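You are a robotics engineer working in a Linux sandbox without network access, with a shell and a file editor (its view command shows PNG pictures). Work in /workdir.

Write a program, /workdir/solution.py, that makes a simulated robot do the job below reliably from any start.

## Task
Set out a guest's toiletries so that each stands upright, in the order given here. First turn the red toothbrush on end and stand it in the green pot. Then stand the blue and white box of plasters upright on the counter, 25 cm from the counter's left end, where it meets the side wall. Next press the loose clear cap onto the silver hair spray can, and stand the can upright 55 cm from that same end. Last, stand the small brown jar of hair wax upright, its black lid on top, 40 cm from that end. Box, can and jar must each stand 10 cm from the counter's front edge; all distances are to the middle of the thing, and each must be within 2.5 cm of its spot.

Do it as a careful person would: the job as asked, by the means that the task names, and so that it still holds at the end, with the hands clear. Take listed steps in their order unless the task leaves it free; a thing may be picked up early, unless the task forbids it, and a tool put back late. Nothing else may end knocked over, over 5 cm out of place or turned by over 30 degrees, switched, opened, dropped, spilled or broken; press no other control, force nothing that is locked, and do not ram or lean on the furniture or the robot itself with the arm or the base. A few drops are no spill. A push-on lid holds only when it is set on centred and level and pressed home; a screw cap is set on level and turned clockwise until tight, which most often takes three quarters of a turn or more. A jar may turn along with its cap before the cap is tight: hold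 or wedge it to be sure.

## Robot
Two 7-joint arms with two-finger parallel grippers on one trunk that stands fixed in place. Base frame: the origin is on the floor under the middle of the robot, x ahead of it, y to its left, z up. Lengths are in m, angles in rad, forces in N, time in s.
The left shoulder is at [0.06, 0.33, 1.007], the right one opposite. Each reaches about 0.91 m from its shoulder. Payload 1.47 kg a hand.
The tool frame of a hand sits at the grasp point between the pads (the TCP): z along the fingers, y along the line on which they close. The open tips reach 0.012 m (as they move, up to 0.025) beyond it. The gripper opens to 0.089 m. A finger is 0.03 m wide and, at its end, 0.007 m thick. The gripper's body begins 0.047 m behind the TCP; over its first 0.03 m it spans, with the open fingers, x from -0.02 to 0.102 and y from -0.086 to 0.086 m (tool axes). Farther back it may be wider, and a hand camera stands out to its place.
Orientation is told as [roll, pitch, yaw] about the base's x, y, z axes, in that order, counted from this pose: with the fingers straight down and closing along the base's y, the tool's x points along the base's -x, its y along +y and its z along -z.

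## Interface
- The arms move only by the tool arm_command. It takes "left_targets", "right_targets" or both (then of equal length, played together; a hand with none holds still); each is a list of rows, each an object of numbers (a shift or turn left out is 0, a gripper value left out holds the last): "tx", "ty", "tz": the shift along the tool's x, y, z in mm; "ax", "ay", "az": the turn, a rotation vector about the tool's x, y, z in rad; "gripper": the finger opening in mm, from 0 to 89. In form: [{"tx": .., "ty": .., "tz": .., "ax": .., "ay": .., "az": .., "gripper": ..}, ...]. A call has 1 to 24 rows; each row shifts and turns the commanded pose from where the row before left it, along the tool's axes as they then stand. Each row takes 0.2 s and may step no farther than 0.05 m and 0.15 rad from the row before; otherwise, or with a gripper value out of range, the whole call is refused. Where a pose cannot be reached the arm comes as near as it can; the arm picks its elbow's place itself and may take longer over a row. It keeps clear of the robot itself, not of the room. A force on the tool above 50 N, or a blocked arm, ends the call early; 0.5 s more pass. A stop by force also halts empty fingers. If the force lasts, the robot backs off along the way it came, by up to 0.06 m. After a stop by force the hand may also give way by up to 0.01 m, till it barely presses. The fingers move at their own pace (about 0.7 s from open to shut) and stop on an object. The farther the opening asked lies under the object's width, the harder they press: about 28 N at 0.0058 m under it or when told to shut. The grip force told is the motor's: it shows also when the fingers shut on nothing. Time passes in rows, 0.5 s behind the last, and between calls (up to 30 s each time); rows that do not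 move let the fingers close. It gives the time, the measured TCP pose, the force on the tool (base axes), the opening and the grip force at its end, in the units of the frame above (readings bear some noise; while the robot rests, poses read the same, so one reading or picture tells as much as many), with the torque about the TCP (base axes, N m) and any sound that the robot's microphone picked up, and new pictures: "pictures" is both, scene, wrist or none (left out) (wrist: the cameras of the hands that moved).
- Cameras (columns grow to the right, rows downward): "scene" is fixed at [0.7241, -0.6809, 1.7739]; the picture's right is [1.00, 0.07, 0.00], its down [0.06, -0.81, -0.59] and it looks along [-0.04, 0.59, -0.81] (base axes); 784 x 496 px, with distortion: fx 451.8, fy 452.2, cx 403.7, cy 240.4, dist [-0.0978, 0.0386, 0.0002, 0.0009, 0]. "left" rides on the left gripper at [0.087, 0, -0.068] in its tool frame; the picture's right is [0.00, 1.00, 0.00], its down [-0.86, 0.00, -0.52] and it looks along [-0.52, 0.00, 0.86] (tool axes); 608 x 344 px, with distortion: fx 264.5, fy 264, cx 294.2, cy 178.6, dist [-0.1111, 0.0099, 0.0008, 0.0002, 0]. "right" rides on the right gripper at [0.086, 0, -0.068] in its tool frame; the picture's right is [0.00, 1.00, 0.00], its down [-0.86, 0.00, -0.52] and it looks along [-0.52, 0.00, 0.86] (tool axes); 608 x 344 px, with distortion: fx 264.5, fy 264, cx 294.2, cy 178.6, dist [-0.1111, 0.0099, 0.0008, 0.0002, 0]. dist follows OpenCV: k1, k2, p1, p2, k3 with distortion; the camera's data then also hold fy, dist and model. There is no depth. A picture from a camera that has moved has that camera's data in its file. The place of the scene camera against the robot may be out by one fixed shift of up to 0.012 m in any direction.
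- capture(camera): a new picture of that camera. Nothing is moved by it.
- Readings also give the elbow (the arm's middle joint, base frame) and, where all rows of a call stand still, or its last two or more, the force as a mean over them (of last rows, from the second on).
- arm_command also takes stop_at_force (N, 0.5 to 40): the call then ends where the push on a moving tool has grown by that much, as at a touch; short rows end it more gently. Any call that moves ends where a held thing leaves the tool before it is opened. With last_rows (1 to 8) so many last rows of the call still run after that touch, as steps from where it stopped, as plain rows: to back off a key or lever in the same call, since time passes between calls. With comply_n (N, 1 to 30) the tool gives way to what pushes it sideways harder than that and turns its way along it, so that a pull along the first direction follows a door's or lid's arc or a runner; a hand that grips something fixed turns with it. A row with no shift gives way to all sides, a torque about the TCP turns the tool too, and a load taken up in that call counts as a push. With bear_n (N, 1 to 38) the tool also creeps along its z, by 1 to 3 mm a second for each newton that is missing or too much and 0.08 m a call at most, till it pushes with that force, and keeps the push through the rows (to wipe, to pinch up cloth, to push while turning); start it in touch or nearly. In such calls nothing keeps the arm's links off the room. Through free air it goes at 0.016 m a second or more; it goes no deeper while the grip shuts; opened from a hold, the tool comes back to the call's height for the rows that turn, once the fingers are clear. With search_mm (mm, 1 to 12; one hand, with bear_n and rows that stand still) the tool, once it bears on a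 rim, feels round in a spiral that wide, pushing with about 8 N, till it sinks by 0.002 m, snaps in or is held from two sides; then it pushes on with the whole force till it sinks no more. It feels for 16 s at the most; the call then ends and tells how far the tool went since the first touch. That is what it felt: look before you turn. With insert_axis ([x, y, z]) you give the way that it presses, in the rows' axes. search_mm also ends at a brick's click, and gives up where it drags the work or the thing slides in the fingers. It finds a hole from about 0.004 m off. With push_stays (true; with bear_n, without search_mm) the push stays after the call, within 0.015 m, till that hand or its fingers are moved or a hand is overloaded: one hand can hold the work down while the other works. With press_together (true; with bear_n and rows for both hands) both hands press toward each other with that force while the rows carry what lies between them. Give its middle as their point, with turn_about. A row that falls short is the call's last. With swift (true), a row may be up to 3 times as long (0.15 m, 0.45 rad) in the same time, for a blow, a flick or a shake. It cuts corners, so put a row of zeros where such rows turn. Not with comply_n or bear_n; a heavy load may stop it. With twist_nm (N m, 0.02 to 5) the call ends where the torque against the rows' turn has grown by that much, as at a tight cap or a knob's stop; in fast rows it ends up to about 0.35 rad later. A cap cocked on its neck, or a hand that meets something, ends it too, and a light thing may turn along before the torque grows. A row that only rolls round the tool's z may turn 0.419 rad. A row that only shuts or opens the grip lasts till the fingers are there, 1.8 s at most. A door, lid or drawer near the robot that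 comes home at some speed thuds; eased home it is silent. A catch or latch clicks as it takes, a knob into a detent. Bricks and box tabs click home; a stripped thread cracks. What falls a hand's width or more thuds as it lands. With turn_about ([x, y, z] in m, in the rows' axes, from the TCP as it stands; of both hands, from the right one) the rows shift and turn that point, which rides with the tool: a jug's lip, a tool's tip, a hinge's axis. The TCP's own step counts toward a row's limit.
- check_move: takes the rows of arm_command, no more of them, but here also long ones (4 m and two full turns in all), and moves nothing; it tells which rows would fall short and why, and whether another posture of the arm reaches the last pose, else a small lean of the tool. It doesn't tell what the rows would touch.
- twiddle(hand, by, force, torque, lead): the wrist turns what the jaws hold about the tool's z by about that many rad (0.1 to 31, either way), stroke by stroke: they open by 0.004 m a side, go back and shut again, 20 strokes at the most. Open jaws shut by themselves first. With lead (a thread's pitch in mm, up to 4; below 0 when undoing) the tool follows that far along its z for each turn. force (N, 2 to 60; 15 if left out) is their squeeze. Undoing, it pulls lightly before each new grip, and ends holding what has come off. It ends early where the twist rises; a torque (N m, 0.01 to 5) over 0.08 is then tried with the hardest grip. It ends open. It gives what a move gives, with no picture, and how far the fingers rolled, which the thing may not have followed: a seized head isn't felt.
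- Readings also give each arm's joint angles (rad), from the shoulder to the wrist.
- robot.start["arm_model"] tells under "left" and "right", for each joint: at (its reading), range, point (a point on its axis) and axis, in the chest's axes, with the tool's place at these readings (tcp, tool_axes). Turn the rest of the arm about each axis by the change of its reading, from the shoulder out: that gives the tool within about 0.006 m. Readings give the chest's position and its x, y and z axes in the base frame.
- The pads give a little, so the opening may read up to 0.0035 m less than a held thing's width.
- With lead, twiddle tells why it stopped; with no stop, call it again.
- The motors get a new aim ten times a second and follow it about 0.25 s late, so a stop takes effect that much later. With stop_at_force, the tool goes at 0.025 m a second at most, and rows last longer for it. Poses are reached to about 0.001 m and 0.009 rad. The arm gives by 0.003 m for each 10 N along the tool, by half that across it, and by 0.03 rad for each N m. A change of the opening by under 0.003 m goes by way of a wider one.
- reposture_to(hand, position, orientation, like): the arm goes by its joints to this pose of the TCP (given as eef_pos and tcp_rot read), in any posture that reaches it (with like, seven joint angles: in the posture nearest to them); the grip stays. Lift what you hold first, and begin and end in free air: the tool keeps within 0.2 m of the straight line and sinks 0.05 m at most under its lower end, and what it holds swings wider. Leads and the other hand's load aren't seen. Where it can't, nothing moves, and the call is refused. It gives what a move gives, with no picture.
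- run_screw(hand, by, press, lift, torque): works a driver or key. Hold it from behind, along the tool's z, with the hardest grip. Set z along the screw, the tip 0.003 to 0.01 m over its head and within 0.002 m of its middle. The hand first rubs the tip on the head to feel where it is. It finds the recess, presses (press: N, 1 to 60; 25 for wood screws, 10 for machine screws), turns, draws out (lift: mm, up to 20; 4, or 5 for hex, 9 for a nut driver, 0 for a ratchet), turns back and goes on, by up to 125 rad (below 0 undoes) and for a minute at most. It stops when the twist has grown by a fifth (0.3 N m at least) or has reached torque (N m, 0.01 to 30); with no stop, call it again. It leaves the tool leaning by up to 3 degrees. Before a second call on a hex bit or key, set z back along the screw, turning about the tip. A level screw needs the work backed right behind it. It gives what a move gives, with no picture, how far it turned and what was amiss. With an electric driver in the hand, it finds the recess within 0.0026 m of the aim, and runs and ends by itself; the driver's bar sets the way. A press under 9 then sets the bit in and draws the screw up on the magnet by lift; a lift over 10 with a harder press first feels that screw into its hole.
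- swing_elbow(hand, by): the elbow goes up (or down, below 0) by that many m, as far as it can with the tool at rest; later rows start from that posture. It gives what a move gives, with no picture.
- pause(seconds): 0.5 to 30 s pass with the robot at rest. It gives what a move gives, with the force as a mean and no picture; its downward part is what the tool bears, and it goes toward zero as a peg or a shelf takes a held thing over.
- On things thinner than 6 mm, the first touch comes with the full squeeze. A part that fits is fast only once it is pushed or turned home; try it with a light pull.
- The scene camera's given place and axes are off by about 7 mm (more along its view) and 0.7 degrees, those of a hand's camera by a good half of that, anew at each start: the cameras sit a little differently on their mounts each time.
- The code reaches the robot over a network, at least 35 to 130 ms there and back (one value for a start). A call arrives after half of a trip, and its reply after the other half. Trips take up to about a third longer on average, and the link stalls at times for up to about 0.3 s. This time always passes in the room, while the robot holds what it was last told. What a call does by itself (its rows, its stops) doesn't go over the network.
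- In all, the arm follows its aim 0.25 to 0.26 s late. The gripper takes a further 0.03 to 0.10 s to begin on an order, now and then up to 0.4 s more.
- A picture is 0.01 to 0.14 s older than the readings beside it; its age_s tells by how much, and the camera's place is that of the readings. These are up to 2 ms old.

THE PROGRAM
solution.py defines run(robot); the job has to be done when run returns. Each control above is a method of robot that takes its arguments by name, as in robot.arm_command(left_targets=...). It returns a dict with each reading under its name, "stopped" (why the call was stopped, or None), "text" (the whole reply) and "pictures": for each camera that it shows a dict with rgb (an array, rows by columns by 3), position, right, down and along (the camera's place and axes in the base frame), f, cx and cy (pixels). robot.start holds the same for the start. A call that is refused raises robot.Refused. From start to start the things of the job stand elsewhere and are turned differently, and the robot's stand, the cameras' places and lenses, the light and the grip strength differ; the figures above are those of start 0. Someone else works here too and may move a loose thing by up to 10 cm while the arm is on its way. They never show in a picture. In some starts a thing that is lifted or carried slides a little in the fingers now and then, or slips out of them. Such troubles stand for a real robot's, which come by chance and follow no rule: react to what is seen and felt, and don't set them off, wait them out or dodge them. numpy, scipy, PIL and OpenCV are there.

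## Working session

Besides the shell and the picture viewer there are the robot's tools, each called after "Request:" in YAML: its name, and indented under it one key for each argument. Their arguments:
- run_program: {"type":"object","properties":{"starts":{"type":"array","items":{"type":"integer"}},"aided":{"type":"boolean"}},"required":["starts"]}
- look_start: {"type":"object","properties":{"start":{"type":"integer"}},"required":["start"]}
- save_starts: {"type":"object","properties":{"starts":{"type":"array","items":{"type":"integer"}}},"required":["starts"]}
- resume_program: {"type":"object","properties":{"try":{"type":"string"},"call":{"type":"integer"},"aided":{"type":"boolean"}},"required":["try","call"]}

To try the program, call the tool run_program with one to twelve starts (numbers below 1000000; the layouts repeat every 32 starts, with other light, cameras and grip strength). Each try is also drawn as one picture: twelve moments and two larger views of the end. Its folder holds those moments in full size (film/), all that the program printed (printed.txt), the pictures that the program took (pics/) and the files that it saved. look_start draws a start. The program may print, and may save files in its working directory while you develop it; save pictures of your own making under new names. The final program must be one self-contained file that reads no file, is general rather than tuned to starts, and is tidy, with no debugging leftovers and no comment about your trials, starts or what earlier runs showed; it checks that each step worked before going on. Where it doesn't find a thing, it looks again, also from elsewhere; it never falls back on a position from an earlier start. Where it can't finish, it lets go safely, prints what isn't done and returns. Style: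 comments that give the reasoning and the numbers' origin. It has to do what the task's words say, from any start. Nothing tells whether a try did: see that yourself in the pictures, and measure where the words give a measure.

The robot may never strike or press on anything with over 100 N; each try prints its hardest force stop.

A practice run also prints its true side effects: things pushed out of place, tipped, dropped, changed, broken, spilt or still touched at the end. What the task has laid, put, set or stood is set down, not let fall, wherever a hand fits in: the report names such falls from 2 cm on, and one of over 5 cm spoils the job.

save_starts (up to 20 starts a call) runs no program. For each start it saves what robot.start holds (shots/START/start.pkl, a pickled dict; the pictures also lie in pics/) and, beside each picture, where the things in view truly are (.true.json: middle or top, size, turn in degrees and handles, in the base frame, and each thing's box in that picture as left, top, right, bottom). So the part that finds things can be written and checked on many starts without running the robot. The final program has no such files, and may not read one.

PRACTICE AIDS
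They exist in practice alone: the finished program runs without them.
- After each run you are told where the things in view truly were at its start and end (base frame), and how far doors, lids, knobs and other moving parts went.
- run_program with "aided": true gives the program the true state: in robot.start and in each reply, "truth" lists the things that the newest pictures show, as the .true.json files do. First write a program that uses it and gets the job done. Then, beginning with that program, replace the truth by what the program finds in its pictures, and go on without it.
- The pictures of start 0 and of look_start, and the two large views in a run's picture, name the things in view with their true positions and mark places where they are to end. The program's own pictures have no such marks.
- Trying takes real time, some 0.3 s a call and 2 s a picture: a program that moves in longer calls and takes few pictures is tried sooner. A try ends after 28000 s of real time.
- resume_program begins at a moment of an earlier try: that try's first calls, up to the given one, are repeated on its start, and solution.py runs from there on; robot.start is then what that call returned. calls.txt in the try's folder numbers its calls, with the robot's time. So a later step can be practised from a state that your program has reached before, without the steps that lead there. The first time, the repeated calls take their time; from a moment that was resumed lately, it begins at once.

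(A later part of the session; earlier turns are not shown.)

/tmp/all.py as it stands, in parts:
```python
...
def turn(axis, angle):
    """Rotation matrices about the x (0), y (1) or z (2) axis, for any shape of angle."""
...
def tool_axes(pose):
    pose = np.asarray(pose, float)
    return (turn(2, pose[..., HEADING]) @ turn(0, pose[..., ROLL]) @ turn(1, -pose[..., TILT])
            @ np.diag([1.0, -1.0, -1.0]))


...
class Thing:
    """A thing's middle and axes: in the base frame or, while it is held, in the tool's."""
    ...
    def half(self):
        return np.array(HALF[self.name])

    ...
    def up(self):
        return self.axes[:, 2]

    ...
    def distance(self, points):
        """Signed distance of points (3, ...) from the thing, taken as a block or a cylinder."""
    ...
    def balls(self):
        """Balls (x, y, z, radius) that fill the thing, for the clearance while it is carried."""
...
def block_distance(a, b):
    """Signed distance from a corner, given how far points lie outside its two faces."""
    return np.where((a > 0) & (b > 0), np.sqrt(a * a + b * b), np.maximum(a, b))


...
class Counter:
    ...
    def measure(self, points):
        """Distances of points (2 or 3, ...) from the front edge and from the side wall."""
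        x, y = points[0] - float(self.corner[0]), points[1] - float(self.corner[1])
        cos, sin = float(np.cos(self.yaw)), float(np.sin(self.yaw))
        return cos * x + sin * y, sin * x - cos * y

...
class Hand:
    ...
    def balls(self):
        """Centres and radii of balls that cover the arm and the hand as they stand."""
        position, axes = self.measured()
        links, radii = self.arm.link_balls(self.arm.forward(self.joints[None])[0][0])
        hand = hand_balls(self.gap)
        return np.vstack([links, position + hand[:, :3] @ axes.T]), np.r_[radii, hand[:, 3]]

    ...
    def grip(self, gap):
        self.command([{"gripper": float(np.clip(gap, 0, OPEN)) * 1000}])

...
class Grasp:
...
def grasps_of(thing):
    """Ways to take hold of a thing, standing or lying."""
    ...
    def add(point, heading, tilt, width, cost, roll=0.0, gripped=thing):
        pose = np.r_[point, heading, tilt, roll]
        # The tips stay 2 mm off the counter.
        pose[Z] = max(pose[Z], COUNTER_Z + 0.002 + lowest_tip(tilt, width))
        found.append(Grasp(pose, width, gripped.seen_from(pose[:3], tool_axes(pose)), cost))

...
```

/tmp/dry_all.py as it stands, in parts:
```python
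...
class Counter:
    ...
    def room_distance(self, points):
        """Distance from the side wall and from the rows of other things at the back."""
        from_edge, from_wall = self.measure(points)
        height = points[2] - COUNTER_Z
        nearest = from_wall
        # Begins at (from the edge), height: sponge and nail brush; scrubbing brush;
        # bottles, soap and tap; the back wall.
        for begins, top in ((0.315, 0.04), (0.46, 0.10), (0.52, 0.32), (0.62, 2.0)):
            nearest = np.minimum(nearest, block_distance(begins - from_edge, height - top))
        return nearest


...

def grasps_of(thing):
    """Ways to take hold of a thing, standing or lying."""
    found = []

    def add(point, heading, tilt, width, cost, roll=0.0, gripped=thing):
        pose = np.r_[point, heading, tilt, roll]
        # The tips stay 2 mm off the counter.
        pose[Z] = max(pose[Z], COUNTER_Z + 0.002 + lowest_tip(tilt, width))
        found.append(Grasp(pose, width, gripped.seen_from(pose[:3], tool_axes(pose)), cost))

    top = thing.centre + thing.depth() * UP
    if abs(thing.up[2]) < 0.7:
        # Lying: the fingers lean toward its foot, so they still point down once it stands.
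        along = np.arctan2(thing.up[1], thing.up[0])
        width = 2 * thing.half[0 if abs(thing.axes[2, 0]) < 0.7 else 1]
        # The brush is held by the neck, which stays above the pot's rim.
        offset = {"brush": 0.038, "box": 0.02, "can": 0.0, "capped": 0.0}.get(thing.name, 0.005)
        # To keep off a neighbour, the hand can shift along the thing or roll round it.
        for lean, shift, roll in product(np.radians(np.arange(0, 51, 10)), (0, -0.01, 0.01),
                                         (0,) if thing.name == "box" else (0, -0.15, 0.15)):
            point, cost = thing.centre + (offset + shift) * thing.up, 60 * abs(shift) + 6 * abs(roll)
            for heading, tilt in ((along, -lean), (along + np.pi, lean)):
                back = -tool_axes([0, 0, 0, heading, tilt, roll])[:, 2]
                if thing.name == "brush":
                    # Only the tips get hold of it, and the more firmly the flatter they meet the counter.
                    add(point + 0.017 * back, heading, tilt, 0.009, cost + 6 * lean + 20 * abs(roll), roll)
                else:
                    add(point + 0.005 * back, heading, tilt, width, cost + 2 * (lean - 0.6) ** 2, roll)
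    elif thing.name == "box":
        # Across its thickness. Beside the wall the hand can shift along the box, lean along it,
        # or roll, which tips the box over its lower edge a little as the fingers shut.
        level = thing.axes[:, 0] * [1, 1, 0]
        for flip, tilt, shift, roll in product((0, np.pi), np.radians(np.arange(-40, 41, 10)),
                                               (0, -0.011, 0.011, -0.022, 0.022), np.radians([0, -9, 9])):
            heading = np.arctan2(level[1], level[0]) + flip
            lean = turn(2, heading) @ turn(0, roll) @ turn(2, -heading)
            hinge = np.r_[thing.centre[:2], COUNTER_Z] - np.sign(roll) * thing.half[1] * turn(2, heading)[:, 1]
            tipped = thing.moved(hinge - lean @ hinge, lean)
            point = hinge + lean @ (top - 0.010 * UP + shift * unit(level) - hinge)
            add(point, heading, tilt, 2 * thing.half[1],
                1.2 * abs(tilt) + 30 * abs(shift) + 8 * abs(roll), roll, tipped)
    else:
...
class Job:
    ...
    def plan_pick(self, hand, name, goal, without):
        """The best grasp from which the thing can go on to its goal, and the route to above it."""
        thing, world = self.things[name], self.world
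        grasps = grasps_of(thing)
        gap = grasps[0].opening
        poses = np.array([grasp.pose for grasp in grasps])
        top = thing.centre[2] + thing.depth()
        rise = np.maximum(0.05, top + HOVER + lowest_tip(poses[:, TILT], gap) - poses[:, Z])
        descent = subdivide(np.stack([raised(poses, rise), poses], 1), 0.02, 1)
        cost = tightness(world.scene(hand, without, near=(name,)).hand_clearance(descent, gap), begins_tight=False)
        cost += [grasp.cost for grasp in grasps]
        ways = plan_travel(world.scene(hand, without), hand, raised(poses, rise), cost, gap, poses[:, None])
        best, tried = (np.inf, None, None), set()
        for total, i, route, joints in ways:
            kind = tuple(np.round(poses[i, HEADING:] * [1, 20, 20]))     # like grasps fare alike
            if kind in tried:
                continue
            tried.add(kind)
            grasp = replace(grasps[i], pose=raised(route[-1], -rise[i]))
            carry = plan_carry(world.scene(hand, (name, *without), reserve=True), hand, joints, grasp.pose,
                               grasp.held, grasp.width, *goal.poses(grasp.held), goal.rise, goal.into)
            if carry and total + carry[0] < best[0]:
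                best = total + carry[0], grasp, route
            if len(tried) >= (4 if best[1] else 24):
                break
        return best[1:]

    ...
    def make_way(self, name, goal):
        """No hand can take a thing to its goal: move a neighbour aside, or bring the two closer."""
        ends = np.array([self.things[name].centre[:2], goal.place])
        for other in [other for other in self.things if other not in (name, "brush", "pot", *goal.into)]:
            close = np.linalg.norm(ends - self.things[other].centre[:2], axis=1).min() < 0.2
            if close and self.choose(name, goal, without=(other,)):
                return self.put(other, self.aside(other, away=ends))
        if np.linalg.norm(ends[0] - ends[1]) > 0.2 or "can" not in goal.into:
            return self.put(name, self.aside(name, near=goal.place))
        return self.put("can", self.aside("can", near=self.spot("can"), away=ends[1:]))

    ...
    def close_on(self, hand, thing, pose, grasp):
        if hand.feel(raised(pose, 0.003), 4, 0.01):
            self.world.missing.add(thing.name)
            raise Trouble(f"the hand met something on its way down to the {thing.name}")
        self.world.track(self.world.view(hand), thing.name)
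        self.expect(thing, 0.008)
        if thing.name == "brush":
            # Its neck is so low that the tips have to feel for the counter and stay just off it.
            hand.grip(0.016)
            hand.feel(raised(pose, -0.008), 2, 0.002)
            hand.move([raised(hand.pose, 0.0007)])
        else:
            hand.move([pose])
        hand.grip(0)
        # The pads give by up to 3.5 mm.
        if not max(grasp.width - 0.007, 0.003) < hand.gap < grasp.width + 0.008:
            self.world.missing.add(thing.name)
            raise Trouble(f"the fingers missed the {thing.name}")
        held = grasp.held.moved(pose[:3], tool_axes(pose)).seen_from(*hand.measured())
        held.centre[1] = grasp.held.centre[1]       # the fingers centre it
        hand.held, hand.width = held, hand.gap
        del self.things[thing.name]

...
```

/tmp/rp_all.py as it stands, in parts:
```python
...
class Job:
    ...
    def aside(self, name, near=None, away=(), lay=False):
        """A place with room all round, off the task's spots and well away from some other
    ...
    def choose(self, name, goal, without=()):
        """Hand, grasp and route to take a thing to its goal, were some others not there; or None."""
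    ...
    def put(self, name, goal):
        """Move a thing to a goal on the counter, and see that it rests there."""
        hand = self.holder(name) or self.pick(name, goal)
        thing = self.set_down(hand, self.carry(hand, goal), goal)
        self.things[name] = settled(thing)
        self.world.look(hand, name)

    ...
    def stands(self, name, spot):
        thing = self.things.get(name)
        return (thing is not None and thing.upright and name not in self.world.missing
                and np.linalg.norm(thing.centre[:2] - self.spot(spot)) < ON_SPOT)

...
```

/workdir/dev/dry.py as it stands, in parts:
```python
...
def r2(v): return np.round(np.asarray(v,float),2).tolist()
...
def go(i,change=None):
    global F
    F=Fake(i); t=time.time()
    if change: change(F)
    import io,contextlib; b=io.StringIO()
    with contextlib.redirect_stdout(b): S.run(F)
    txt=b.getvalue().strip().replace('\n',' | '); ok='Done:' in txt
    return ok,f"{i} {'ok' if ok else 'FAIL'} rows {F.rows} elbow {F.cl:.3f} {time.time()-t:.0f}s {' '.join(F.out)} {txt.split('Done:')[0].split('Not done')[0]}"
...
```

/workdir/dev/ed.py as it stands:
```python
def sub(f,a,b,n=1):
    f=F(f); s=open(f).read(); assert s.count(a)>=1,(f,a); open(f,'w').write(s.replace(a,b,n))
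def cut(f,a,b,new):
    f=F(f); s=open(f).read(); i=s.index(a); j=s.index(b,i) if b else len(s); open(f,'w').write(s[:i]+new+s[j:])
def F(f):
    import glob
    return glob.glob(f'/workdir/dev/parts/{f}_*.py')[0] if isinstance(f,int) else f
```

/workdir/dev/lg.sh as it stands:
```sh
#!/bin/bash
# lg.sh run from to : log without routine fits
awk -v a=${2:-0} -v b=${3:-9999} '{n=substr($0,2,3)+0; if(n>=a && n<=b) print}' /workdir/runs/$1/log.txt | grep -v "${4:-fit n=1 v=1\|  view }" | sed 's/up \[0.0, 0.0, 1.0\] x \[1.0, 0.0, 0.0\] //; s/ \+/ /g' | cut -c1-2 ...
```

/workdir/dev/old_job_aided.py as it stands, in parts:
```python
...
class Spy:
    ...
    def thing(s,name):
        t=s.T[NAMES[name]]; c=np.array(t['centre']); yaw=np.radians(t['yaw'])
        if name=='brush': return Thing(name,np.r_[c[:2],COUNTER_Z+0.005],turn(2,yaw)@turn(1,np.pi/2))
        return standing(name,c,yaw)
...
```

```bash
cd /workdir/dev; export OMP_NUM_THREADS=1 OPENBLAS_NUM_THREADS=1; python - <<'E'
from ed import *
sub(30,'''def grasps_of(thing):
    """Ways to take hold of a thing, standing or lying."""''','''def grasps_of(thing, into):
    """Ways to take hold of a thing, standing or lying, to bring it into another or onto the counter."""''')
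cut(30,'    if abs(thing.up[2]) < 0.7:\n        # Lying','    elif thing.name == "box":','''    if abs(thing.up[2]) < 0.7:
        # Lying: the fingers lean toward its foot, so they still point down once it stands.
        # To keep off a neighbour, the hand can shift along the thing or roll round it.
        along = np.arctan2(thing.up[1], thing.up[0])
        width = 2 * thing.half[0 if abs(thing.axes[2, 0]) < 0.7 else 1]
        offset = {"box": 0.02, "can": 0.0, "capped": 0.0}.get(thing.name, 0.005)
        leans, shifts, rolls = np.arange(0, 51, 10), (0, -0.01, 0.01), (0,) if thing.name == "box" else (0, -0.15, 0.15)
        if thing.name == "brush" and into:
            # By the neck, which stays above the pot's rim. It lies so low that the tips have to be level.
            width, offset, leans, shifts, rolls = 0.009, 0.038, (0, 10), (0, -0.01), (0,)
        elif thing.name == "brush":
            # To be laid elsewhere, the thick handle will do.
            offset, leans, shifts = -0.04, np.arange(-40, 41, 10), (0, -0.018, 0.018, -0.036, 0.036)
        for lean, shift, roll in product(np.radians(leans), shifts, rolls):
            point, cost = thing.centre + (offset + shift) * thing.up, 60 * abs(shift) + 6 * abs(roll)
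            for heading, tilt in ((along, -lean), (along + np.pi, lean)):
                back = -tool_axes([0, 0, 0, heading, tilt, roll])[:, 2]
                if thing.name == "brush":
                    # Only the tips get hold of it, and the more firmly the flatter they meet the counter.
                    add(point + 0.017 * back, heading, tilt, width, cost + 6 * abs(lean) + 20 * abs(roll), roll)
                else:
                    add(point + 0.005 * back, heading, tilt, width, cost + 2 * (lean - 0.6) ** 2, roll)
''')
sub(60,'grasps = grasps_of(thing)','grasps = grasps_of(thing, goal.into)')
sub(60,'''            # Its neck is so low that the tips have to feel for the counter and stay just off it.
            hand.grip(0.016)''','''            # It lies so low that the tips have to feel for the counter and stay just off it.
            hand.grip(grasp.width + 0.007)''')
sub(60,'''        """No hand can take a thing to its goal: move a neighbour aside, or bring the two closer."""
''','''        """No hand can take a thing to its goal: move it or a neighbour aside, or bring the two closer."""
        if name == "brush":
            goal = self.aside(name)
            if self.choose(name, goal):
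                return self.put(name, goal)
''')
cut(10,'        # Begins at (from the edge), height:','        return nearest','''        # Where they begin (from the edge) and end (from the wall), and their height: sponge and
        # nail brush; scrubbing brush; bottles, soap and tap; the back wall.
        for begins, ends, top in ((0.315, 0.58, 0.04), (0.46, 0.58, 0.10), (0.52, 2.0, 0.32), (0.62, 2.0, 2.0)):
            beside = np.maximum(begins - from_edge, from_wall - ends)
            nearest = np.minimum(nearest, block_distance(beside, height - top))
''')
E
cat > dry_move.py <<'E'
import dry,sys; from dry import *
name=sys.argv[1]
def mover(seed):
    def change(F):
        r=np.random.default_rng(seed); t=F.things[name]
        for _ in range(200):
            a=r.uniform(0,6.3); d=r.uniform(.05,.1)*np.array([np.cos(a),np.sin(a),0]); n=S.Thing(name,t.centre+d,S.turn(2,r.uniform(-.4,.4))@t.axes); B=n.balls()
            e,w=F.counter.measure(B[:,:3].T); ec,_=F.counter.measure(n.centre)
            if ec>.03 and e.max()<.31 and w.min()>.01 and all((o.distance(B[:,:3].T)-B[:,3]).min()>.004 for k,o in F.things.items() if k!=name): break
        F.things[name]=n; F.out.append(f'@{r2(n.centre[:2])} near '+min((f"{(o.distance(B[:,:3].T)-B[:,3]).min():.3f} {k}" for k,o in F.things.items() if k!=name)))
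    return change
if name=='brush':
    sl=S.Job.steps_left; S.Job.steps_left=lambda j:[s for s in sl(j) if 'tooth' in s[0]]; S.Job.last_look=lambda j:None
for k in map(int,sys.argv[2:]): print(k,go(k%32,mover(k))[1][:330],flush=True)
E
(python dry_move.py brush $(seq 0 47) > /tmp/d0.txt 2>&1 &) ; python dry_move.py brush $(seq 48 95) > /tmp/d1.txt 2>&1; sleep 25; cat /tmp/d0.txt /tmp/d1.txt | grep -c " ok "; cat /tmp/d0.txt /tmp/d1.txt | grep 'FAIL\|brush.*brush\|Error\|:can\|:jar\|NOTRAV' | sed 's/tuck //g; s/elbow [0-9.]* //'
```

```text
96
9 9 ok rows 313 17s @[0.54, -0.37] near 0.024 pot r:brush[1.93, 0.0, 0.0] r:brush[1.83, 0.0, 0.0] 
12 12 ok rows 344 17s @[0.5, -0.02] near 0.006 can r:brush[-1.75, -0.17, 0.0] r:brush[0.26, 0.0, 0.0] 
15 15 ok rows 311 8s @[0.52, -0.23] near 0.029 pot r:brush[0.36, -0.17, 0.0] r:brush[0.26, 0.17, 0.0] 
40 8 ok rows 188 8s @[0.44, -0.24] near 0.157 pot r:brush[0.77, 0.0, 0.0] NOTRAVEL left [0.26, -0.42, 1.07, -3.14, -0.53, 0.0] 
47 15 ok rows 302 14s @[0.55, -0.23] near 0.011 pot r:brush[0.46, 0.0, 0.0] r:brush[0.0, 0.0, 0.0] 
54 22 ok rows 347 24s @[0.48, -0.3] near 0.013 pot r:brush[-2.12, 0.0, 0.0] r:brush[-1.57, 0.0, 0.0] 
73 9 ok rows 304 17s @[0.56, -0.33] near 0.012 pot r:brush[1.48, 0.0, 0.0] r:brush[1.83, 0.0, 0.0] 
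```

```bash
cd /workdir/dev; pgrep -af dry; wc -l /tmp/d0.txt /tmp/d1.txt; grep -n "def make_way" -A 22 parts/60_job.py; grep -n "def pot_brush" -A 8 parts/60_job.py; grep -n "def usual_posture" -A 26 parts/20_arm.py
```

```text
  48 /tmp/d0.txt
  48 /tmp/d1.txt
  96 total
144:    def make_way(self, name, goal):
145-        """No hand can take a thing to its goal: move it or a neighbour aside, or bring the two closer."""
146-        if name == "brush":
147-            goal = self.aside(name)
148-            if self.choose(name, goal):
149-                return self.put(name, goal)
150-        ends = np.array([self.things[name].centre[:2], goal.place])
151-        for other in [other for other in self.things if other not in (name, "brush", "pot", *goal.into)]:
152-            close = np.linalg.norm(ends - self.things[other].centre[:2], axis=1).min() < 0.2
153-            if close and self.choose(name, goal, without=(other,)):
154-                return self.put(other, self.aside(other, away=ends))
155-        if np.linalg.norm(ends[0] - ends[1]) > 0.2 or "can" not in goal.into:
156-            return self.put(name, self.aside(name, near=goal.place))
157-        return self.put("can", self.aside("can", near=self.spot("can"), away=ends[1:]))
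158-
159-    def pick(self, name, goal):
160-        self.empty_hands()
161-        world, thing = self.world, self.things[name]
162-        choice = self.choose(name, goal)
163-        if choice is None:
164-            raise NoWay(name, goal)
165-        hand, grasp, route = choice
166-
303:    def pot_brush(self):
304-        goal = self.into_pot()
305-        hand = self.holder("brush") or self.pick("brush", goal)
306-        self.set_down(hand, self.carry(hand, goal), goal)
307-        self.see_into_pot(hand)
308-
309-    def see_into_pot(self, hand):
310-        """The red handle in the pot shows only from above."""
311-        world, pot = self.world, self.things["pot"].centre
190:    def usual_posture(self):
191-        """Joints 1 and 3 drift apart as the arm works, and its elbow then swings out, on the left
192-        toward the wall. The wrist may get bent the other way, in which it reaches less."""
193-        joints = self.joints
194-        joints[[0, 2]] = (joints[0] + joints[2]) / 2 + np.array([-0.15, 0.15])
195-        if joints[5] < 0:
196-            joints[4:] = wrap(joints[4] + np.pi), -joints[5], wrap(joints[6] + np.pi)
197-        return joints
198-
199-    @property
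200-    def twisted(self):
201-        return np.abs(self.usual_posture() - self.joints).max() > 0.3
202-
203-    def straighten(self):
204-        """Come back to the same pose in the usual posture."""
205-        try:
206-            self.take(self.robot.reposture_to(hand=self.side, position=self.read("eef_pos").tolist(),
207-                                              orientation=self.read("tcp_rot").tolist(),
208-                                              like=self.usual_posture().tolist()))
209-        except self.robot.Refused:
210-            return
211-        self.pose = pose_from(*self.measured(), self.pose[HEADING])
212-
213-    def feel(self, pose, force, step=0.004):
214-        """Go slowly toward a pose until the tool meets something. True if it did."""
215-        stopped = self.move([pose], step, stop_at_force=force)
216-        return stopped is not None and "force" in stopped
```

```bash
cd /workdir/dev; for r in 016_start1 016_start2; do echo == $r; ./lg.sh $r 0 999 "fit n=1 v=1\|  view \|feel" | awk '/FORCED/{f=1} f' | head -32; done
```

```text
== 016_start1
[ 76 144.3] !! FORCED DROP ('cap', 'frac', 0.8, 0) [0.57, 0.09, 1.05, 4.09, -0.0, 0.0]
[ 77 145.3] !! hair spray cap moved [0.567, 0.092, 1.031] -> [0.538, 0.138, 0.845] tilt 96 yaw -155.0->-141.0 hands [0.21 0.69]
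[ 77 145.3] heard: thud
[ 78 146.9] !! hair spray cap moved [0.538, 0.138, 0.845] -> [0.544, 0.132, 0.842] tilt 90 yaw -141.0->-141.0 hands [0.21 0.69]
[ 78 146.9] load 0.05
[ 80 149.7] let go cap [566.9, 91.6, 1030.6] up [0.0, -0.01, 1.0] x [0.42, -0.91, -0.01] err [22.9, -40.4, 188.6] tilt 90 yaw -141.0
[ 80 149.7] !! TROUBLE the cap slipped out of the fingers
[ 80 149.7] !! find missing {'cap'}
[ 84 157.6] fit n=1 v=2 d=0.35 s=0.41 can [553.1, -12.1, 918.5] err [1.1, -0.1, 8.5] tilt 0 yaw -64.0
[ 84 157.6] fit n=1 v=2 d=0.34 s=0.21 capped [553.9, -13.8, 921.5] err [1.9, -1.8, 11.5] tilt 0 yaw -64.0
[ 84 157.6] fit n=1439 v=2 d=0.47 s=0.11 cap [740.6, 28.4, 846.0] err [196.6, -103.6, 4.0] tilt 90 yaw -141.0
[ 84 157.6] fit n=4560 v=2 d=0.50 s=0.13 cap [788.0, 75.8, 846.0] err [244.0, -56.2, 4.0] tilt 90 yaw -141.0
[ 84 157.6] fit n=1439 v=2 d=0.47 s=0.25 cap [734.8, 35.7, 842.0] up [-0.25, -0.97, 0.0] x [-0.0, -0.0, -1.0] err [190.8, -96.3, 0.0] tilt 90 yaw -141.0
[ 84 157.6] fit n=4560 v=2 d=0.52 s=0.23 cap [789.2, 144.8, 842.0] up [-0.06, 1.0, 0.0] x [-0.0, 0.0, -1.0] err [245.2, 12.8, 0.0] tilt 90 yaw -141.0
[ 84 157.6] plan_pick left cap None 0.0s
[ 85 164.0] plan_pick right cap None 0.0s
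[ 85 164.0] !! TROUBLE neither hand can bring the cap to its place
[ 85 164.0] !! make way cap
[ 85 164.0] plan_pick left cap None 0.0s
[ 85 164.0] plan_pick right cap None 0.0s
[ 85 164.0] plan_pick left cap None 0.0s
[ 85 164.0] plan_pick right cap None 0.0s
[ 85 164.0] plan_pick left cap None 0.0s
[ 85 164.0] plan_pick right cap None 0.0s
[ 85 164.0] plan_pick left cap None 0.0s
[ 85 164.0] plan_pick right cap None 0.0s
[ 85 164.0] !! TROUBLE neither hand can bring the cap to its place
[ 85 164.0] plan_pick left cap None 0.0s
[ 85 164.0] plan_pick right cap None 0.0s
[ 85 164.0] !! TROUBLE neither hand can bring the cap to its place
[ 85 164.0] !! make way cap
[ 85 164.0] plan_pick left cap None 0.0s
== 016_start2
[ 79 151.9] !! FORCED DROP ('cap', 'frac', 0.6, 0) [0.56, 0.2, 1.02, 4.35, -0.0, 0.0]
[ 80 152.8] !! hair spray cap moved [0.554, 0.201, 1.003] -> [0.616, 0.189, 0.848] tilt 102 yaw -141.0->-93.0 hands [0.18 0.75]
[ 80 152.8] heard: thud
[ 81 154.4] !! hair spray cap moved [0.616, 0.189, 0.848] -> [0.599, 0.192, 0.842] tilt 90 yaw -93.0->-102.0 hands [0.18 0.75]
[ 81 154.4] load -0.01
[ 83 157.1] let go cap [554.3, 200.6, 1002.8] up [0.0, -0.0, 1.0] x [0.63, -0.78, -0.0] err [-44.7, 8.6, 160.8] tilt 90 yaw -102.0
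[ 83 157.1] !! TROUBLE the cap slipped out of the fingers
[ 83 157.1] !! find missing {'cap'}
[ 87 164.5] fit n=1 v=2 d=0.38 s=0.38 can [395.0, 12.3, 918.5] err [-1.0, 1.3, 8.5] tilt 0 yaw 91.0
[ 87 164.5] fit n=1 v=2 d=0.38 s=0.18 capped [392.5, 6.4, 921.5] err [-3.5, -4.6, 11.5] tilt 0 yaw 91.0
[ 87 164.5] fit n=1443 v=2 d=0.47 s=0.12 cap [728.6, 179.6, 846.0] err [129.6, -12.4, 4.0] tilt 90 yaw -102.0
[ 87 164.5] fit n=4562 v=2 d=0.47 s=0.14 cap [744.5, 74.4, 846.0] err [145.5, -117.6, 4.0] tilt 90 yaw -102.0
[ 87 164.5] fit n=1443 v=2 d=0.47 s=0.26 cap [714.9, 186.4, 842.0] up [0.09, -1.0, 0.0] x [0.0, -0.0, -1.0] err [115.9, -5.6, 0.0] tilt 90 yaw -102.0
[ 87 164.5] fit n=4562 v=2 d=0.47 s=0.29 cap [734.7, 82.6, 842.0] up [0.14, 0.99, 0.0] x [0.0, 0.0, -1.0] err [135.7, -109.4, 0.0] tilt 90 yaw -102.0
[ 87 164.5] plan_pick left cap None 0.0s
[ 88 170.9] plan_pick right cap None 0.0s
[ 88 170.9] !! TROUBLE neither hand can bring the cap to its place
[ 88 170.9] !! make way cap
[ 88 170.9] plan_pick left cap None 0.0s
[ 88 170.9] plan_pick right cap None 0.0s
[ 88 170.9] plan_pick left cap None 0.0s
[ 88 170.9] plan_pick right cap None 0.0s
[ 88 170.9] plan_pick left cap None 0.0s
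[ 88 170.9] plan_pick right cap None 0.0s
[ 88 170.9] !! TROUBLE neither hand can bring the cap to its place
[ 88 170.9] plan_pick left cap None 0.0s
[ 88 170.9] plan_pick right cap None 0.0s
[ 88 170.9] !! TROUBLE neither hand can bring the cap to its place
[ 88 170.9] !! make way cap
[ 88 170.9] plan_pick left cap None 0.0s
[ 88 170.9] plan_pick right cap None 0.0s
[ 88 170.9] plan_pick left cap None 0.0s
```

```bash
cd /workdir/dev; ls; wc -l parts/*; cat build.sh; ls ../runs | tail -20
```

```text
build.sh
chan.py
data.py
dry.py
dry_move.py
ed.py
geo.py
hook_arm.py
hook_drop.py
kin_test.py
lg.sh
lib0.py
lib1.py
lib2.py
lv.py
m1.png
m2.png
m3.png
mkset.py
mont.py
mounts.npy
old_job_aided.py
parts
parts_014
parts_016
rp.py
set.pkl
spy.py
summ.py
surveys.pkl
sv.py
t1.py
t16.py
t_arm.py
t_bias.py
t_c2.py
t_cal.py
t_col.py
t_counter.py
t_counter0.py
t_find.py
t_hand.py
t_joint.py
t_prof.py
t_show.py
vis.py
  197 parts/10_geometry.py
  223 parts/20_arm.py
  321 parts/30_plan.py
  154 parts/40_view.py
  263 parts/41_shapes.py
  247 parts/50_world.py
  439 parts/60_job.py
 1844 total
#!/bin/bash
# usage: build.sh [dev]
cd /workdir/dev
python - "$@" <<'PY'
import glob,sys
src='\n\n\n'.join(open(f).read().strip('\n') for f in sorted(glob.glob('parts/[1-6]*.py')))+'\n'
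if len(sys.argv)>1: src+=open('spy.py').read()+''.join(open(f).read() for f in sys.argv[2:])
compile(src,'solution.py','exec'); open('/workdir/solution.py','w').write(src); print(len(src.splitlines()),'lines')
PY
015_start62
015_start64
015_start65
015_start66
015_start67
015_start68
016_start0
016_start1
016_start10
016_start11
016_start12
016_start13
016_start2
016_start3
016_start6
016_start7
016_start8
016_start9
017_start7
018_start10
```

```bash
cd /workdir/dev; cat parts/10_geometry.py parts/20_arm.py
```

```text
"""Set out a guest's toiletries: toothbrush, box of plasters, hair spray, hair wax."""
from dataclasses import dataclass, replace
from itertools import product

import cv2
import numpy as np
from scipy.spatial.transform import Rotation

# ---------------------------------------------------------------------------
# The job and the things (metres, radians, newtons; base frame)
# ---------------------------------------------------------------------------

FROM_EDGE = 0.10                                       # from the task
FROM_WALL = {"box": 0.25, "can": 0.55, "jar": 0.40}    # from the task
COUNTER_Z = 0.816                                      # height of the counter top
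UP = np.array([0.0, 0.0, 1.0])

# Half sizes along each thing's own axes; its z points up when it stands as it should.
HALF = {
    "brush": (0.007, 0.007, 0.095),
    "handle": (0.007, 0.007, 0.095),    # the brush again, as it is known while its head is in the hand
    "pot": (0.039, 0.039, 0.050),
    "box": (0.036, 0.013, 0.0525),
    "can": (0.023, 0.023, 0.1025),      # with the spray button
    "capped": (0.026, 0.026, 0.1055),   # the can with its cap on
    "cap": (0.026, 0.026, 0.030),
    "jar": (0.028, 0.028, 0.036),       # with the lid
}
POT_FLOOR = 0.006     # thickness of the pot's bottom
CAP_SEAT = 0.151      # height of the cap's rim over the can's foot once it is home


def unit(v):
    return v / np.maximum(np.linalg.norm(v, axis=-1, keepdims=True), 1e-12)


def wrap(angle):
    return (angle + np.pi) % (2 * np.pi) - np.pi


def turn(axis, angle):
    """Rotation matrices about the x (0), y (1) or z (2) axis, for any shape of angle."""
    angle = np.asarray(angle, float)
    i, j = (axis + 1) % 3, (axis + 2) % 3
    out = np.zeros(angle.shape + (3, 3))
    out[..., axis, axis] = 1
    out[..., i, i] = out[..., j, j] = np.cos(angle)
    out[..., j, i] = np.sin(angle)
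    out[..., i, j] = -np.sin(angle)
    return out


def apply(rot, v):
    return (rot @ np.asarray(v, float)[..., None])[..., 0]


def transposed(rot):
    return np.swapaxes(rot, -1, -2)


# A hand's pose is [x, y, z, heading, tilt, roll]. With the fingers straight down, the
# heading is the side on which the camera rides. A tilt swings the fingers toward the
# heading and leaves the closing line level; a roll leans the hand along that line.
X, Y, Z, HEADING, TILT, ROLL = range(6)


def tool_axes(pose):
    pose = np.asarray(pose, float)
    return (turn(2, pose[..., HEADING]) @ turn(0, pose[..., ROLL]) @ turn(1, -pose[..., TILT])
            @ np.diag([1.0, -1.0, -1.0]))


def pose_from(position, axes, heading_near):
    """The inverse of tool_axes; of the equal headings, the one nearest to heading_near."""
    heading, roll, pitch = Rotation.from_matrix(axes @ np.diag([1.0, -1.0, -1.0])).as_euler("ZXY")
    return np.r_[position, heading_near + wrap(heading - heading_near), -pitch, roll]


def lattice(*ranges):
    return np.stack(np.meshgrid(*ranges, indexing="ij"), -1).reshape(-1, len(ranges))


def raised(pose, by):
    return pose + np.multiply.outer(by, [0, 0, 1, 0, 0, 0])


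@dataclass
class Thing:
    """A thing's middle and axes: in the base frame or, while it is held, in the tool's."""
    name: str
    centre: np.ndarray
    axes: np.ndarray

    @property
    def half(self):
        return np.array(HALF[self.name])

    @property
    def up(self):
        return self.axes[:, 2]

    @property
    def upright(self):
        return self.up[2] > 0.95

    def moved(self, position, axes):
        return replace(self, centre=position + axes @ self.centre, axes=axes @ self.axes)

    def seen_from(self, position, axes):
        return replace(self, centre=axes.T @ (self.centre - position), axes=axes.T @ self.axes)

    def depth(self):
        """How far the lowest point lies under the middle."""
        down = np.abs(self.axes[2])
        if self.name == "box":
            return down @ self.half
        return np.hypot(down[0], down[1]) * self.half[0] + down[2] * self.half[2]

    def distance(self, points):
        """Signed distance of points (3, ...) from the thing, taken as a block or a cylinder."""
        local = np.tensordot(self.axes.T.astype(points.dtype), points, 1)
        x, y, z = (np.abs(row - shift) for row, shift in zip(local, (self.centre @ self.axes).tolist()))
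        a, b, c = HALF[self.name]
        if self.name == "box":
            return block_distance(block_distance(x - a, y - b), z - c)
        return block_distance(np.sqrt(x * x + y * y) - a, z - c)

    def balls(self):
        """Balls (x, y, z, radius) that fill the thing, for the clearance while it is carried."""
        a, radius, c = self.half
        along = np.linspace(-1, 1, int(c / 0.015) + 2) * (c - radius)
        across = np.linspace(-1, 1, 4) * (a - radius) if self.name == "box" else [0.0]
        balls = [(x, 0, z, radius) for x in across for z in along]
        if self.name == "box":
            balls += [(x * a, y * radius, z * c, 0) for x, y, z in product((-1, 1), repeat=3)]
        else:
            balls += [(radius * np.cos(k), radius * np.sin(k), z, 0)
                      for k in np.arange(6) * np.pi / 3 for z in (-c, c)]
        balls = np.array(balls)
        return np.c_[self.centre + balls[:, :3] @ self.axes.T, balls[:, 3]]


def block_distance(a, b):
    """Signed distance from a corner, given how far points lie outside its two faces."""
    return np.where((a > 0) & (b > 0), np.sqrt(a * a + b * b), np.maximum(a, b))


def standing(name, xy, yaw=0.0):
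    return Thing(name, np.r_[xy[0], xy[1], COUNTER_Z + HALF[name][2]], turn(2, yaw))


def resting(name, axes):
    """A thing that rests on the counter with these axes, as yet at no place in particular."""
    thing = Thing(name, np.zeros(3), axes)
    return replace(thing, centre=(COUNTER_Z + thing.depth()) * UP)


def settled(thing):
    """A thing that is let go on the counter comes to rest on its lowest side."""
    k = np.argmax(np.abs(thing.axes[2]))
    righting, _ = Rotation.align_vectors([UP], [thing.axes[:, k] * np.sign(thing.axes[2, k])])
    return resting(thing.name, righting.as_matrix() @ thing.axes).moved(thing.centre * [1, 1, 0], np.eye(3))


@dataclass
class Counter:
    """The front left corner of the counter top and the way its depth runs."""
    corner: np.ndarray
    yaw: float

    def place(self, from_edge, from_wall):
        return self.corner + apply(turn(2, self.yaw)[:2, :2], np.stack([from_edge, -from_wall], -1))

    def measure(self, points):
        """Distances of points (2 or 3, ...) from the front edge and from the side wall."""
        x, y = points[0] - float(self.corner[0]), points[1] - float(self.corner[1])
        cos, sin = float(np.cos(self.yaw)), float(np.sin(self.yaw))
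        return cos * x + sin * y, sin * x - cos * y

    def top_distance(self, points):
        """Distance from the top; the margin of 0.03 in front takes in the cupboard handles."""
        from_edge, _ = self.measure(points)
        return block_distance(-0.03 - from_edge, points[2] - COUNTER_Z)

    def room_distance(self, points):
        """Distance from the side wall and from the rows of other things at the back."""
        from_edge, from_wall = self.measure(points)
        height = points[2] - COUNTER_Z
        nearest = from_wall
        # Where they begin (from the edge) and end (from the wall), and their height: sponge and
        # nail brush; scrubbing brush; bottles, soap and tap; the back wall.
        for begins, ends, top in ((0.315, 0.58, 0.04), (0.46, 0.58, 0.10), (0.52, 2.0, 0.32), (0.62, 2.0, 2.0)):
            beside = np.maximum(begins - from_edge, from_wall - ends)
            nearest = np.minimum(nearest, block_distance(beside, height - top))
        return nearest


# ---------------------------------------------------------------------------
# The arms: a model to plan with, and the means to move
# ---------------------------------------------------------------------------

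OPEN = 0.089
FINGER_HALF_WIDTH = 0.015
FINGER_BALLS = 16       # the first so many balls of hand_balls are the fingers


def tip_reach(gap):
    """How far the tips reach beyond the TCP; they move on an arc as the fingers shut."""
    return np.interp(gap, [0.0, 0.04, 0.065, OPEN], [0.0245, 0.024, 0.020, 0.012])


def lowest_tip(tilt, gap):
    """How far the lowest corner of the fingers lies under the TCP."""
    return tip_reach(gap) * np.cos(tilt) + FINGER_HALF_WIDTH * np.abs(np.sin(tilt))


def hand_balls(gap):
    """Balls (x, y, z, radius) in the tool frame that cover the hand, measured on the gripper."""
    tip, inner = tip_reach(gap), gap / 2
    knuckle_y, knuckle_z = 0.054 + 0.36 * gap, -0.056 - (0.024 - tip)
    balls = [(x, s * (inner + r), tip - back, r) for s in (-1, 1) for x in (-0.009, 0.009)
             for back, r in ((0.004, 0.005), (0.017, 0.0075), (0.030, 0.0075), (0.043, 0.0075))]
    for s in (-1, 1):
        balls += [(0, s * (knuckle_y - 0.009), knuckle_z, 0.011),
                  (0, s * (knuckle_y + inner) / 2, (knuckle_z + tip - 0.045) / 2, 0.011),
                  (-0.010, s * 0.040, -0.060, 0.014), (0.018, s * 0.040, -0.060, 0.014),
                  (0.004, s * 0.024, -0.076, 0.029), (0, s * 0.018, -0.108, 0.035),
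                  (0, s * 0.016, -0.136, 0.038)]
    balls += [(0, 0, z, 0.044) for z in (-0.17, -0.21, -0.25)]
    balls += [(0.093, 0, -0.080, 0.022), (0.060, 0, -0.108, 0.012)]   # the camera and its strut
    balls += [(-0.038, 0, -0.100, 0.027)]                             # the block opposite it
    return np.array(balls)


class Arm:
    """Kinematics from robot.start["arm_model"], for many postures at once."""

    # The links as balls: between which joints, how far along, how far aside along the elbow's
    # axis, radius. The elbow's housing reaches 0.11 to the side; the rest is a margin.
    LINKS = np.array([(3, 3, 0.0, 0.05, 0.087), (3, 3, 0.0, -0.05, 0.087), (3, 5, 0.3, 0, 0.075), (3, 5, 0.55, 0, 0.065),
                      (3, 5, 0.8, 0, 0.065), (5, 5, 0.0, 0, 0.080), (5, 6, 0.4, 0, 0.055)])

    def __init__(self, model, chest_position, chest_axes):
        chest = np.array(chest_axes).T
        self.zero = np.array(model["at"])
        self.limits = np.array(model["range"])
        self.points = np.array(model["point"] + [model["tcp"]]) @ chest.T + chest_position
        self.axes = unit(np.array(model["axis"]) @ chest.T)
        self.tool = chest @ np.array(model["tool_axes"]).T
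        self.skew = np.array([np.cross(np.eye(3), axis) for axis in self.axes])

    def forward(self, joints):
        """Joint points followed by the TCP, joint axes, and the tool's axes."""
        rot = np.broadcast_to(np.eye(3), (len(joints), 3, 3))
        points, axes = [np.broadcast_to(self.points[0], (len(joints), 3))], []
        for i, skew in enumerate(self.skew):
            angle = (joints[:, i] - self.zero[i])[:, None, None]
            axes.append(rot @ self.axes[i])
            rot = rot @ (np.eye(3) + np.sin(angle) * skew + (1 - np.cos(angle)) * (skew @ skew))
            points.append(points[-1] + rot @ (self.points[i + 1] - self.points[i]))
        return np.stack(points, 1), np.stack(axes, 1), rot @ self.tool

    def link_balls(self, points):
        shoulder, upper, elbow = (points[..., k, :] for k in (0, 2, 3))
        axis = unit(np.cross(upper - shoulder, elbow - upper))
        centres = [points[..., int(a), :] * (1 - along) + points[..., int(b), :] * along + aside * axis
                   for a, b, along, aside, _ in self.LINKS]
        return np.stack(centres, -2), self.LINKS[:, 4]

    def follow(self, joints, paths):
        """Postures along paths of poses. The robot takes the least joint motion at each step,
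        and so does this. Returns postures, joint points and the miss at each step."""
        joints = np.broadcast_to(joints, (len(paths), 7))
        postures, all_points, misses = [], [], []
        points, axes, rot = self.forward(joints)
        for poses in np.swapaxes(paths, 0, 1):
            wanted = tool_axes(poses)
            for last in (False, False, True):
                off = wanted @ transposed(rot)
                error = np.c_[poses[:, :3] - points[:, 7],
                              (off - transposed(off))[:, [2, 0, 1], [1, 2, 0]] / 2]
                if last:
                    break
                jac = np.concatenate([np.cross(axes, points[:, 7:] - points[:, :7]), axes], 2)
                gram = transposed(jac) @ jac + 1e-5 * np.eye(6)
                joints = joints + np.clip((jac @ np.linalg.solve(gram, error[..., None]))[..., 0], -0.5, 0.5)
                points, axes, rot = self.forward(joints)
            postures.append(joints)
            all_points.append(points)
            misses.append(np.linalg.norm(error * [1, 1, 1, 0.2, 0.2, 0.2], axis=1))
        return np.stack(postures, 1), np.stack(all_points, 1), np.stack(misses, 1)


def subdivide(routes, step, angle):
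    """Poses along routes (..., waypoints, 6), in steps no longer than step and angle."""
    pieces = [routes[..., :1, :]]
    for k in range(routes.shape[-2] - 1):
        begin, leg = routes[..., k:k + 1, :], routes[..., k + 1:k + 2, :] - routes[..., k:k + 1, :]
        # The three angles' axes are at right angles or nearly so.
        count = max(np.linalg.norm(leg[..., :3], axis=-1).max() / step,
                    np.linalg.norm(leg[..., 3:], axis=-1).max() / angle)
        count = int(np.ceil(count - 1e-6))
        pieces.append(begin + leg * (np.arange(1, count + 1) / max(count, 1))[:, None])
    return np.concatenate(pieces, -2)


class Hand:
    """One arm of the robot, moved through poses."""

    def __init__(self, robot, side, readings):
        self.robot, self.side, self.readings = robot, side, readings
        self.arm = Arm(robot.start["arm_model"][side], readings["chest position"], readings["chest axes"])
        self.shoulder = self.arm.points[0]
        self.pose = pose_from(*self.measured(), np.pi)   # the commanded pose, which rows build on
        self.held = None        # the thing between the fingers, in the tool frame
        self.width = 0.0        # the opening at which the fingers took hold of it
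        self.mount = None       # the camera's place, once it is calibrated

    def read(self, what):
        return np.array(self.readings[f"{self.side}_{what}"])

    def measured(self):
        """Position and axes of the tool as read."""
        axes = Rotation.from_euler("xyz", self.read("tcp_rot")).as_matrix() @ np.diag([-1.0, 1.0, -1.0])
        return self.read("eef_pos"), axes

    @property
    def joints(self):
        return self.read("joint angles")

    @property
    def gap(self):
        return float(self.read("finger_gap"))

    def balls(self):
        """Centres and radii of balls that cover the arm and the hand as they stand."""
        position, axes = self.measured()
        links, radii = self.arm.link_balls(self.arm.forward(self.joints[None])[0][0])
        hand = hand_balls(self.gap)
        return np.vstack([links, position + hand[:, :3] @ axes.T]), np.r_[radii, hand[:, 3]]

    def take(self, reply):
        self.readings.update(reply)
        return reply

    def command(self, rows, **options):
        return self.take(self.robot.arm_command(**{f"{self.side}_targets": rows}, **options))

    def move(self, route, step=0.04, angle=0.13, **options):
        """Go through the route's poses. Returns why the robot stopped early, or None."""
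        route = np.vstack([self.pose, route])
        path = subdivide(route, step, angle)
        if len(path) == 1:
            return None
        # The arm comes to rest the nearer to its aim the shorter the last rows are.
        if np.linalg.norm(path[-1, :3] - path[-2, :3]) > 0.004:
            path = np.vstack([path[:-1], path[-2] + np.outer([0.6, 0.87, 0.97, 1], path[-1] - path[-2])])
        for first in range(0, len(path) - 1, 24):
            stopped = self.play(path[first:first + 25], **options)
            position, axes = self.measured()
            line = subdivide(path[first:first + 25], 0.0002, 0.005)
            nearest = line[np.argmin(np.linalg.norm(line[:, :3] - position, axis=1)
                                     + 0.02 * np.linalg.norm(tool_axes(line) - axes, axis=(1, 2)))]
            reached = pose_from(position, axes, nearest[HEADING])
            if stopped:
                # After a touch that was asked for, the robot's commanded pose lies on the rows'
                # line, as far along as the tool got. After any other stop it is the measured one.
                self.pose = nearest if "as much as was asked" in stopped else reached
                if "left the tool" in stopped:
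                    self.grip(0)    # the opening then tells whether anything is still held
                return stopped.split(";")[0]
            # Under a push of 16 N the arm may give by 15 mm; more means that the pose is out of reach.
            if np.linalg.norm((reached - self.pose) * [1, 1, 1, 0.2, 0.2, 0.2]) > 0.025:
                self.play(subdivide(np.array([self.pose, reached]), 0.04, 0.13)[:25])
                return "the arm fell short"
        return None

    def play(self, path, **options):
        """One call's worth of poses, the first of them the commanded pose as it stands."""
        axes = tool_axes(path)
        shifts = apply(transposed(axes[:-1]), np.diff(path[:, :3], axis=0)) * 1000
        turns = Rotation.from_matrix(transposed(axes[:-1]) @ axes[1:]).as_rotvec()
        rows = [dict(zip(("tx", "ty", "tz", "ax", "ay", "az"), row)) for row in np.c_[shifts, turns].tolist()]
        self.pose = path[-1]
        return self.command(rows, **options)["stopped"]

    def usual_posture(self):
        """Joints 1 and 3 drift apart as the arm works, and its elbow then swings out, on the left
        toward the wall. The wrist may get bent the other way, in which it reaches less."""
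        joints = self.joints
        joints[[0, 2]] = (joints[0] + joints[2]) / 2 + np.array([-0.15, 0.15])
        if joints[5] < 0:
            joints[4:] = wrap(joints[4] + np.pi), -joints[5], wrap(joints[6] + np.pi)
        return joints

    @property
    def twisted(self):
        return np.abs(self.usual_posture() - self.joints).max() > 0.3

    def straighten(self):
        """Come back to the same pose in the usual posture."""
        try:
            self.take(self.robot.reposture_to(hand=self.side, position=self.read("eef_pos").tolist(),
                                              orientation=self.read("tcp_rot").tolist(),
                                              like=self.usual_posture().tolist()))
        except self.robot.Refused:
            return
        self.pose = pose_from(*self.measured(), self.pose[HEADING])

    def feel(self, pose, force, step=0.004):
        """Go slowly toward a pose until the tool meets something. True if it did."""
        stopped = self.move([pose], step, stop_at_force=force)
        return stopped is not None and "force" in stopped

    def grip(self, gap):
        self.command([{"gripper": float(np.clip(gap, 0, OPEN)) * 1000}])

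    def load(self):
        """The weight that the hand bears, as the mean over a second."""
        return -self.take(self.robot.pause(seconds=1.0))[f"{self.side}_mean force"][Z]
```

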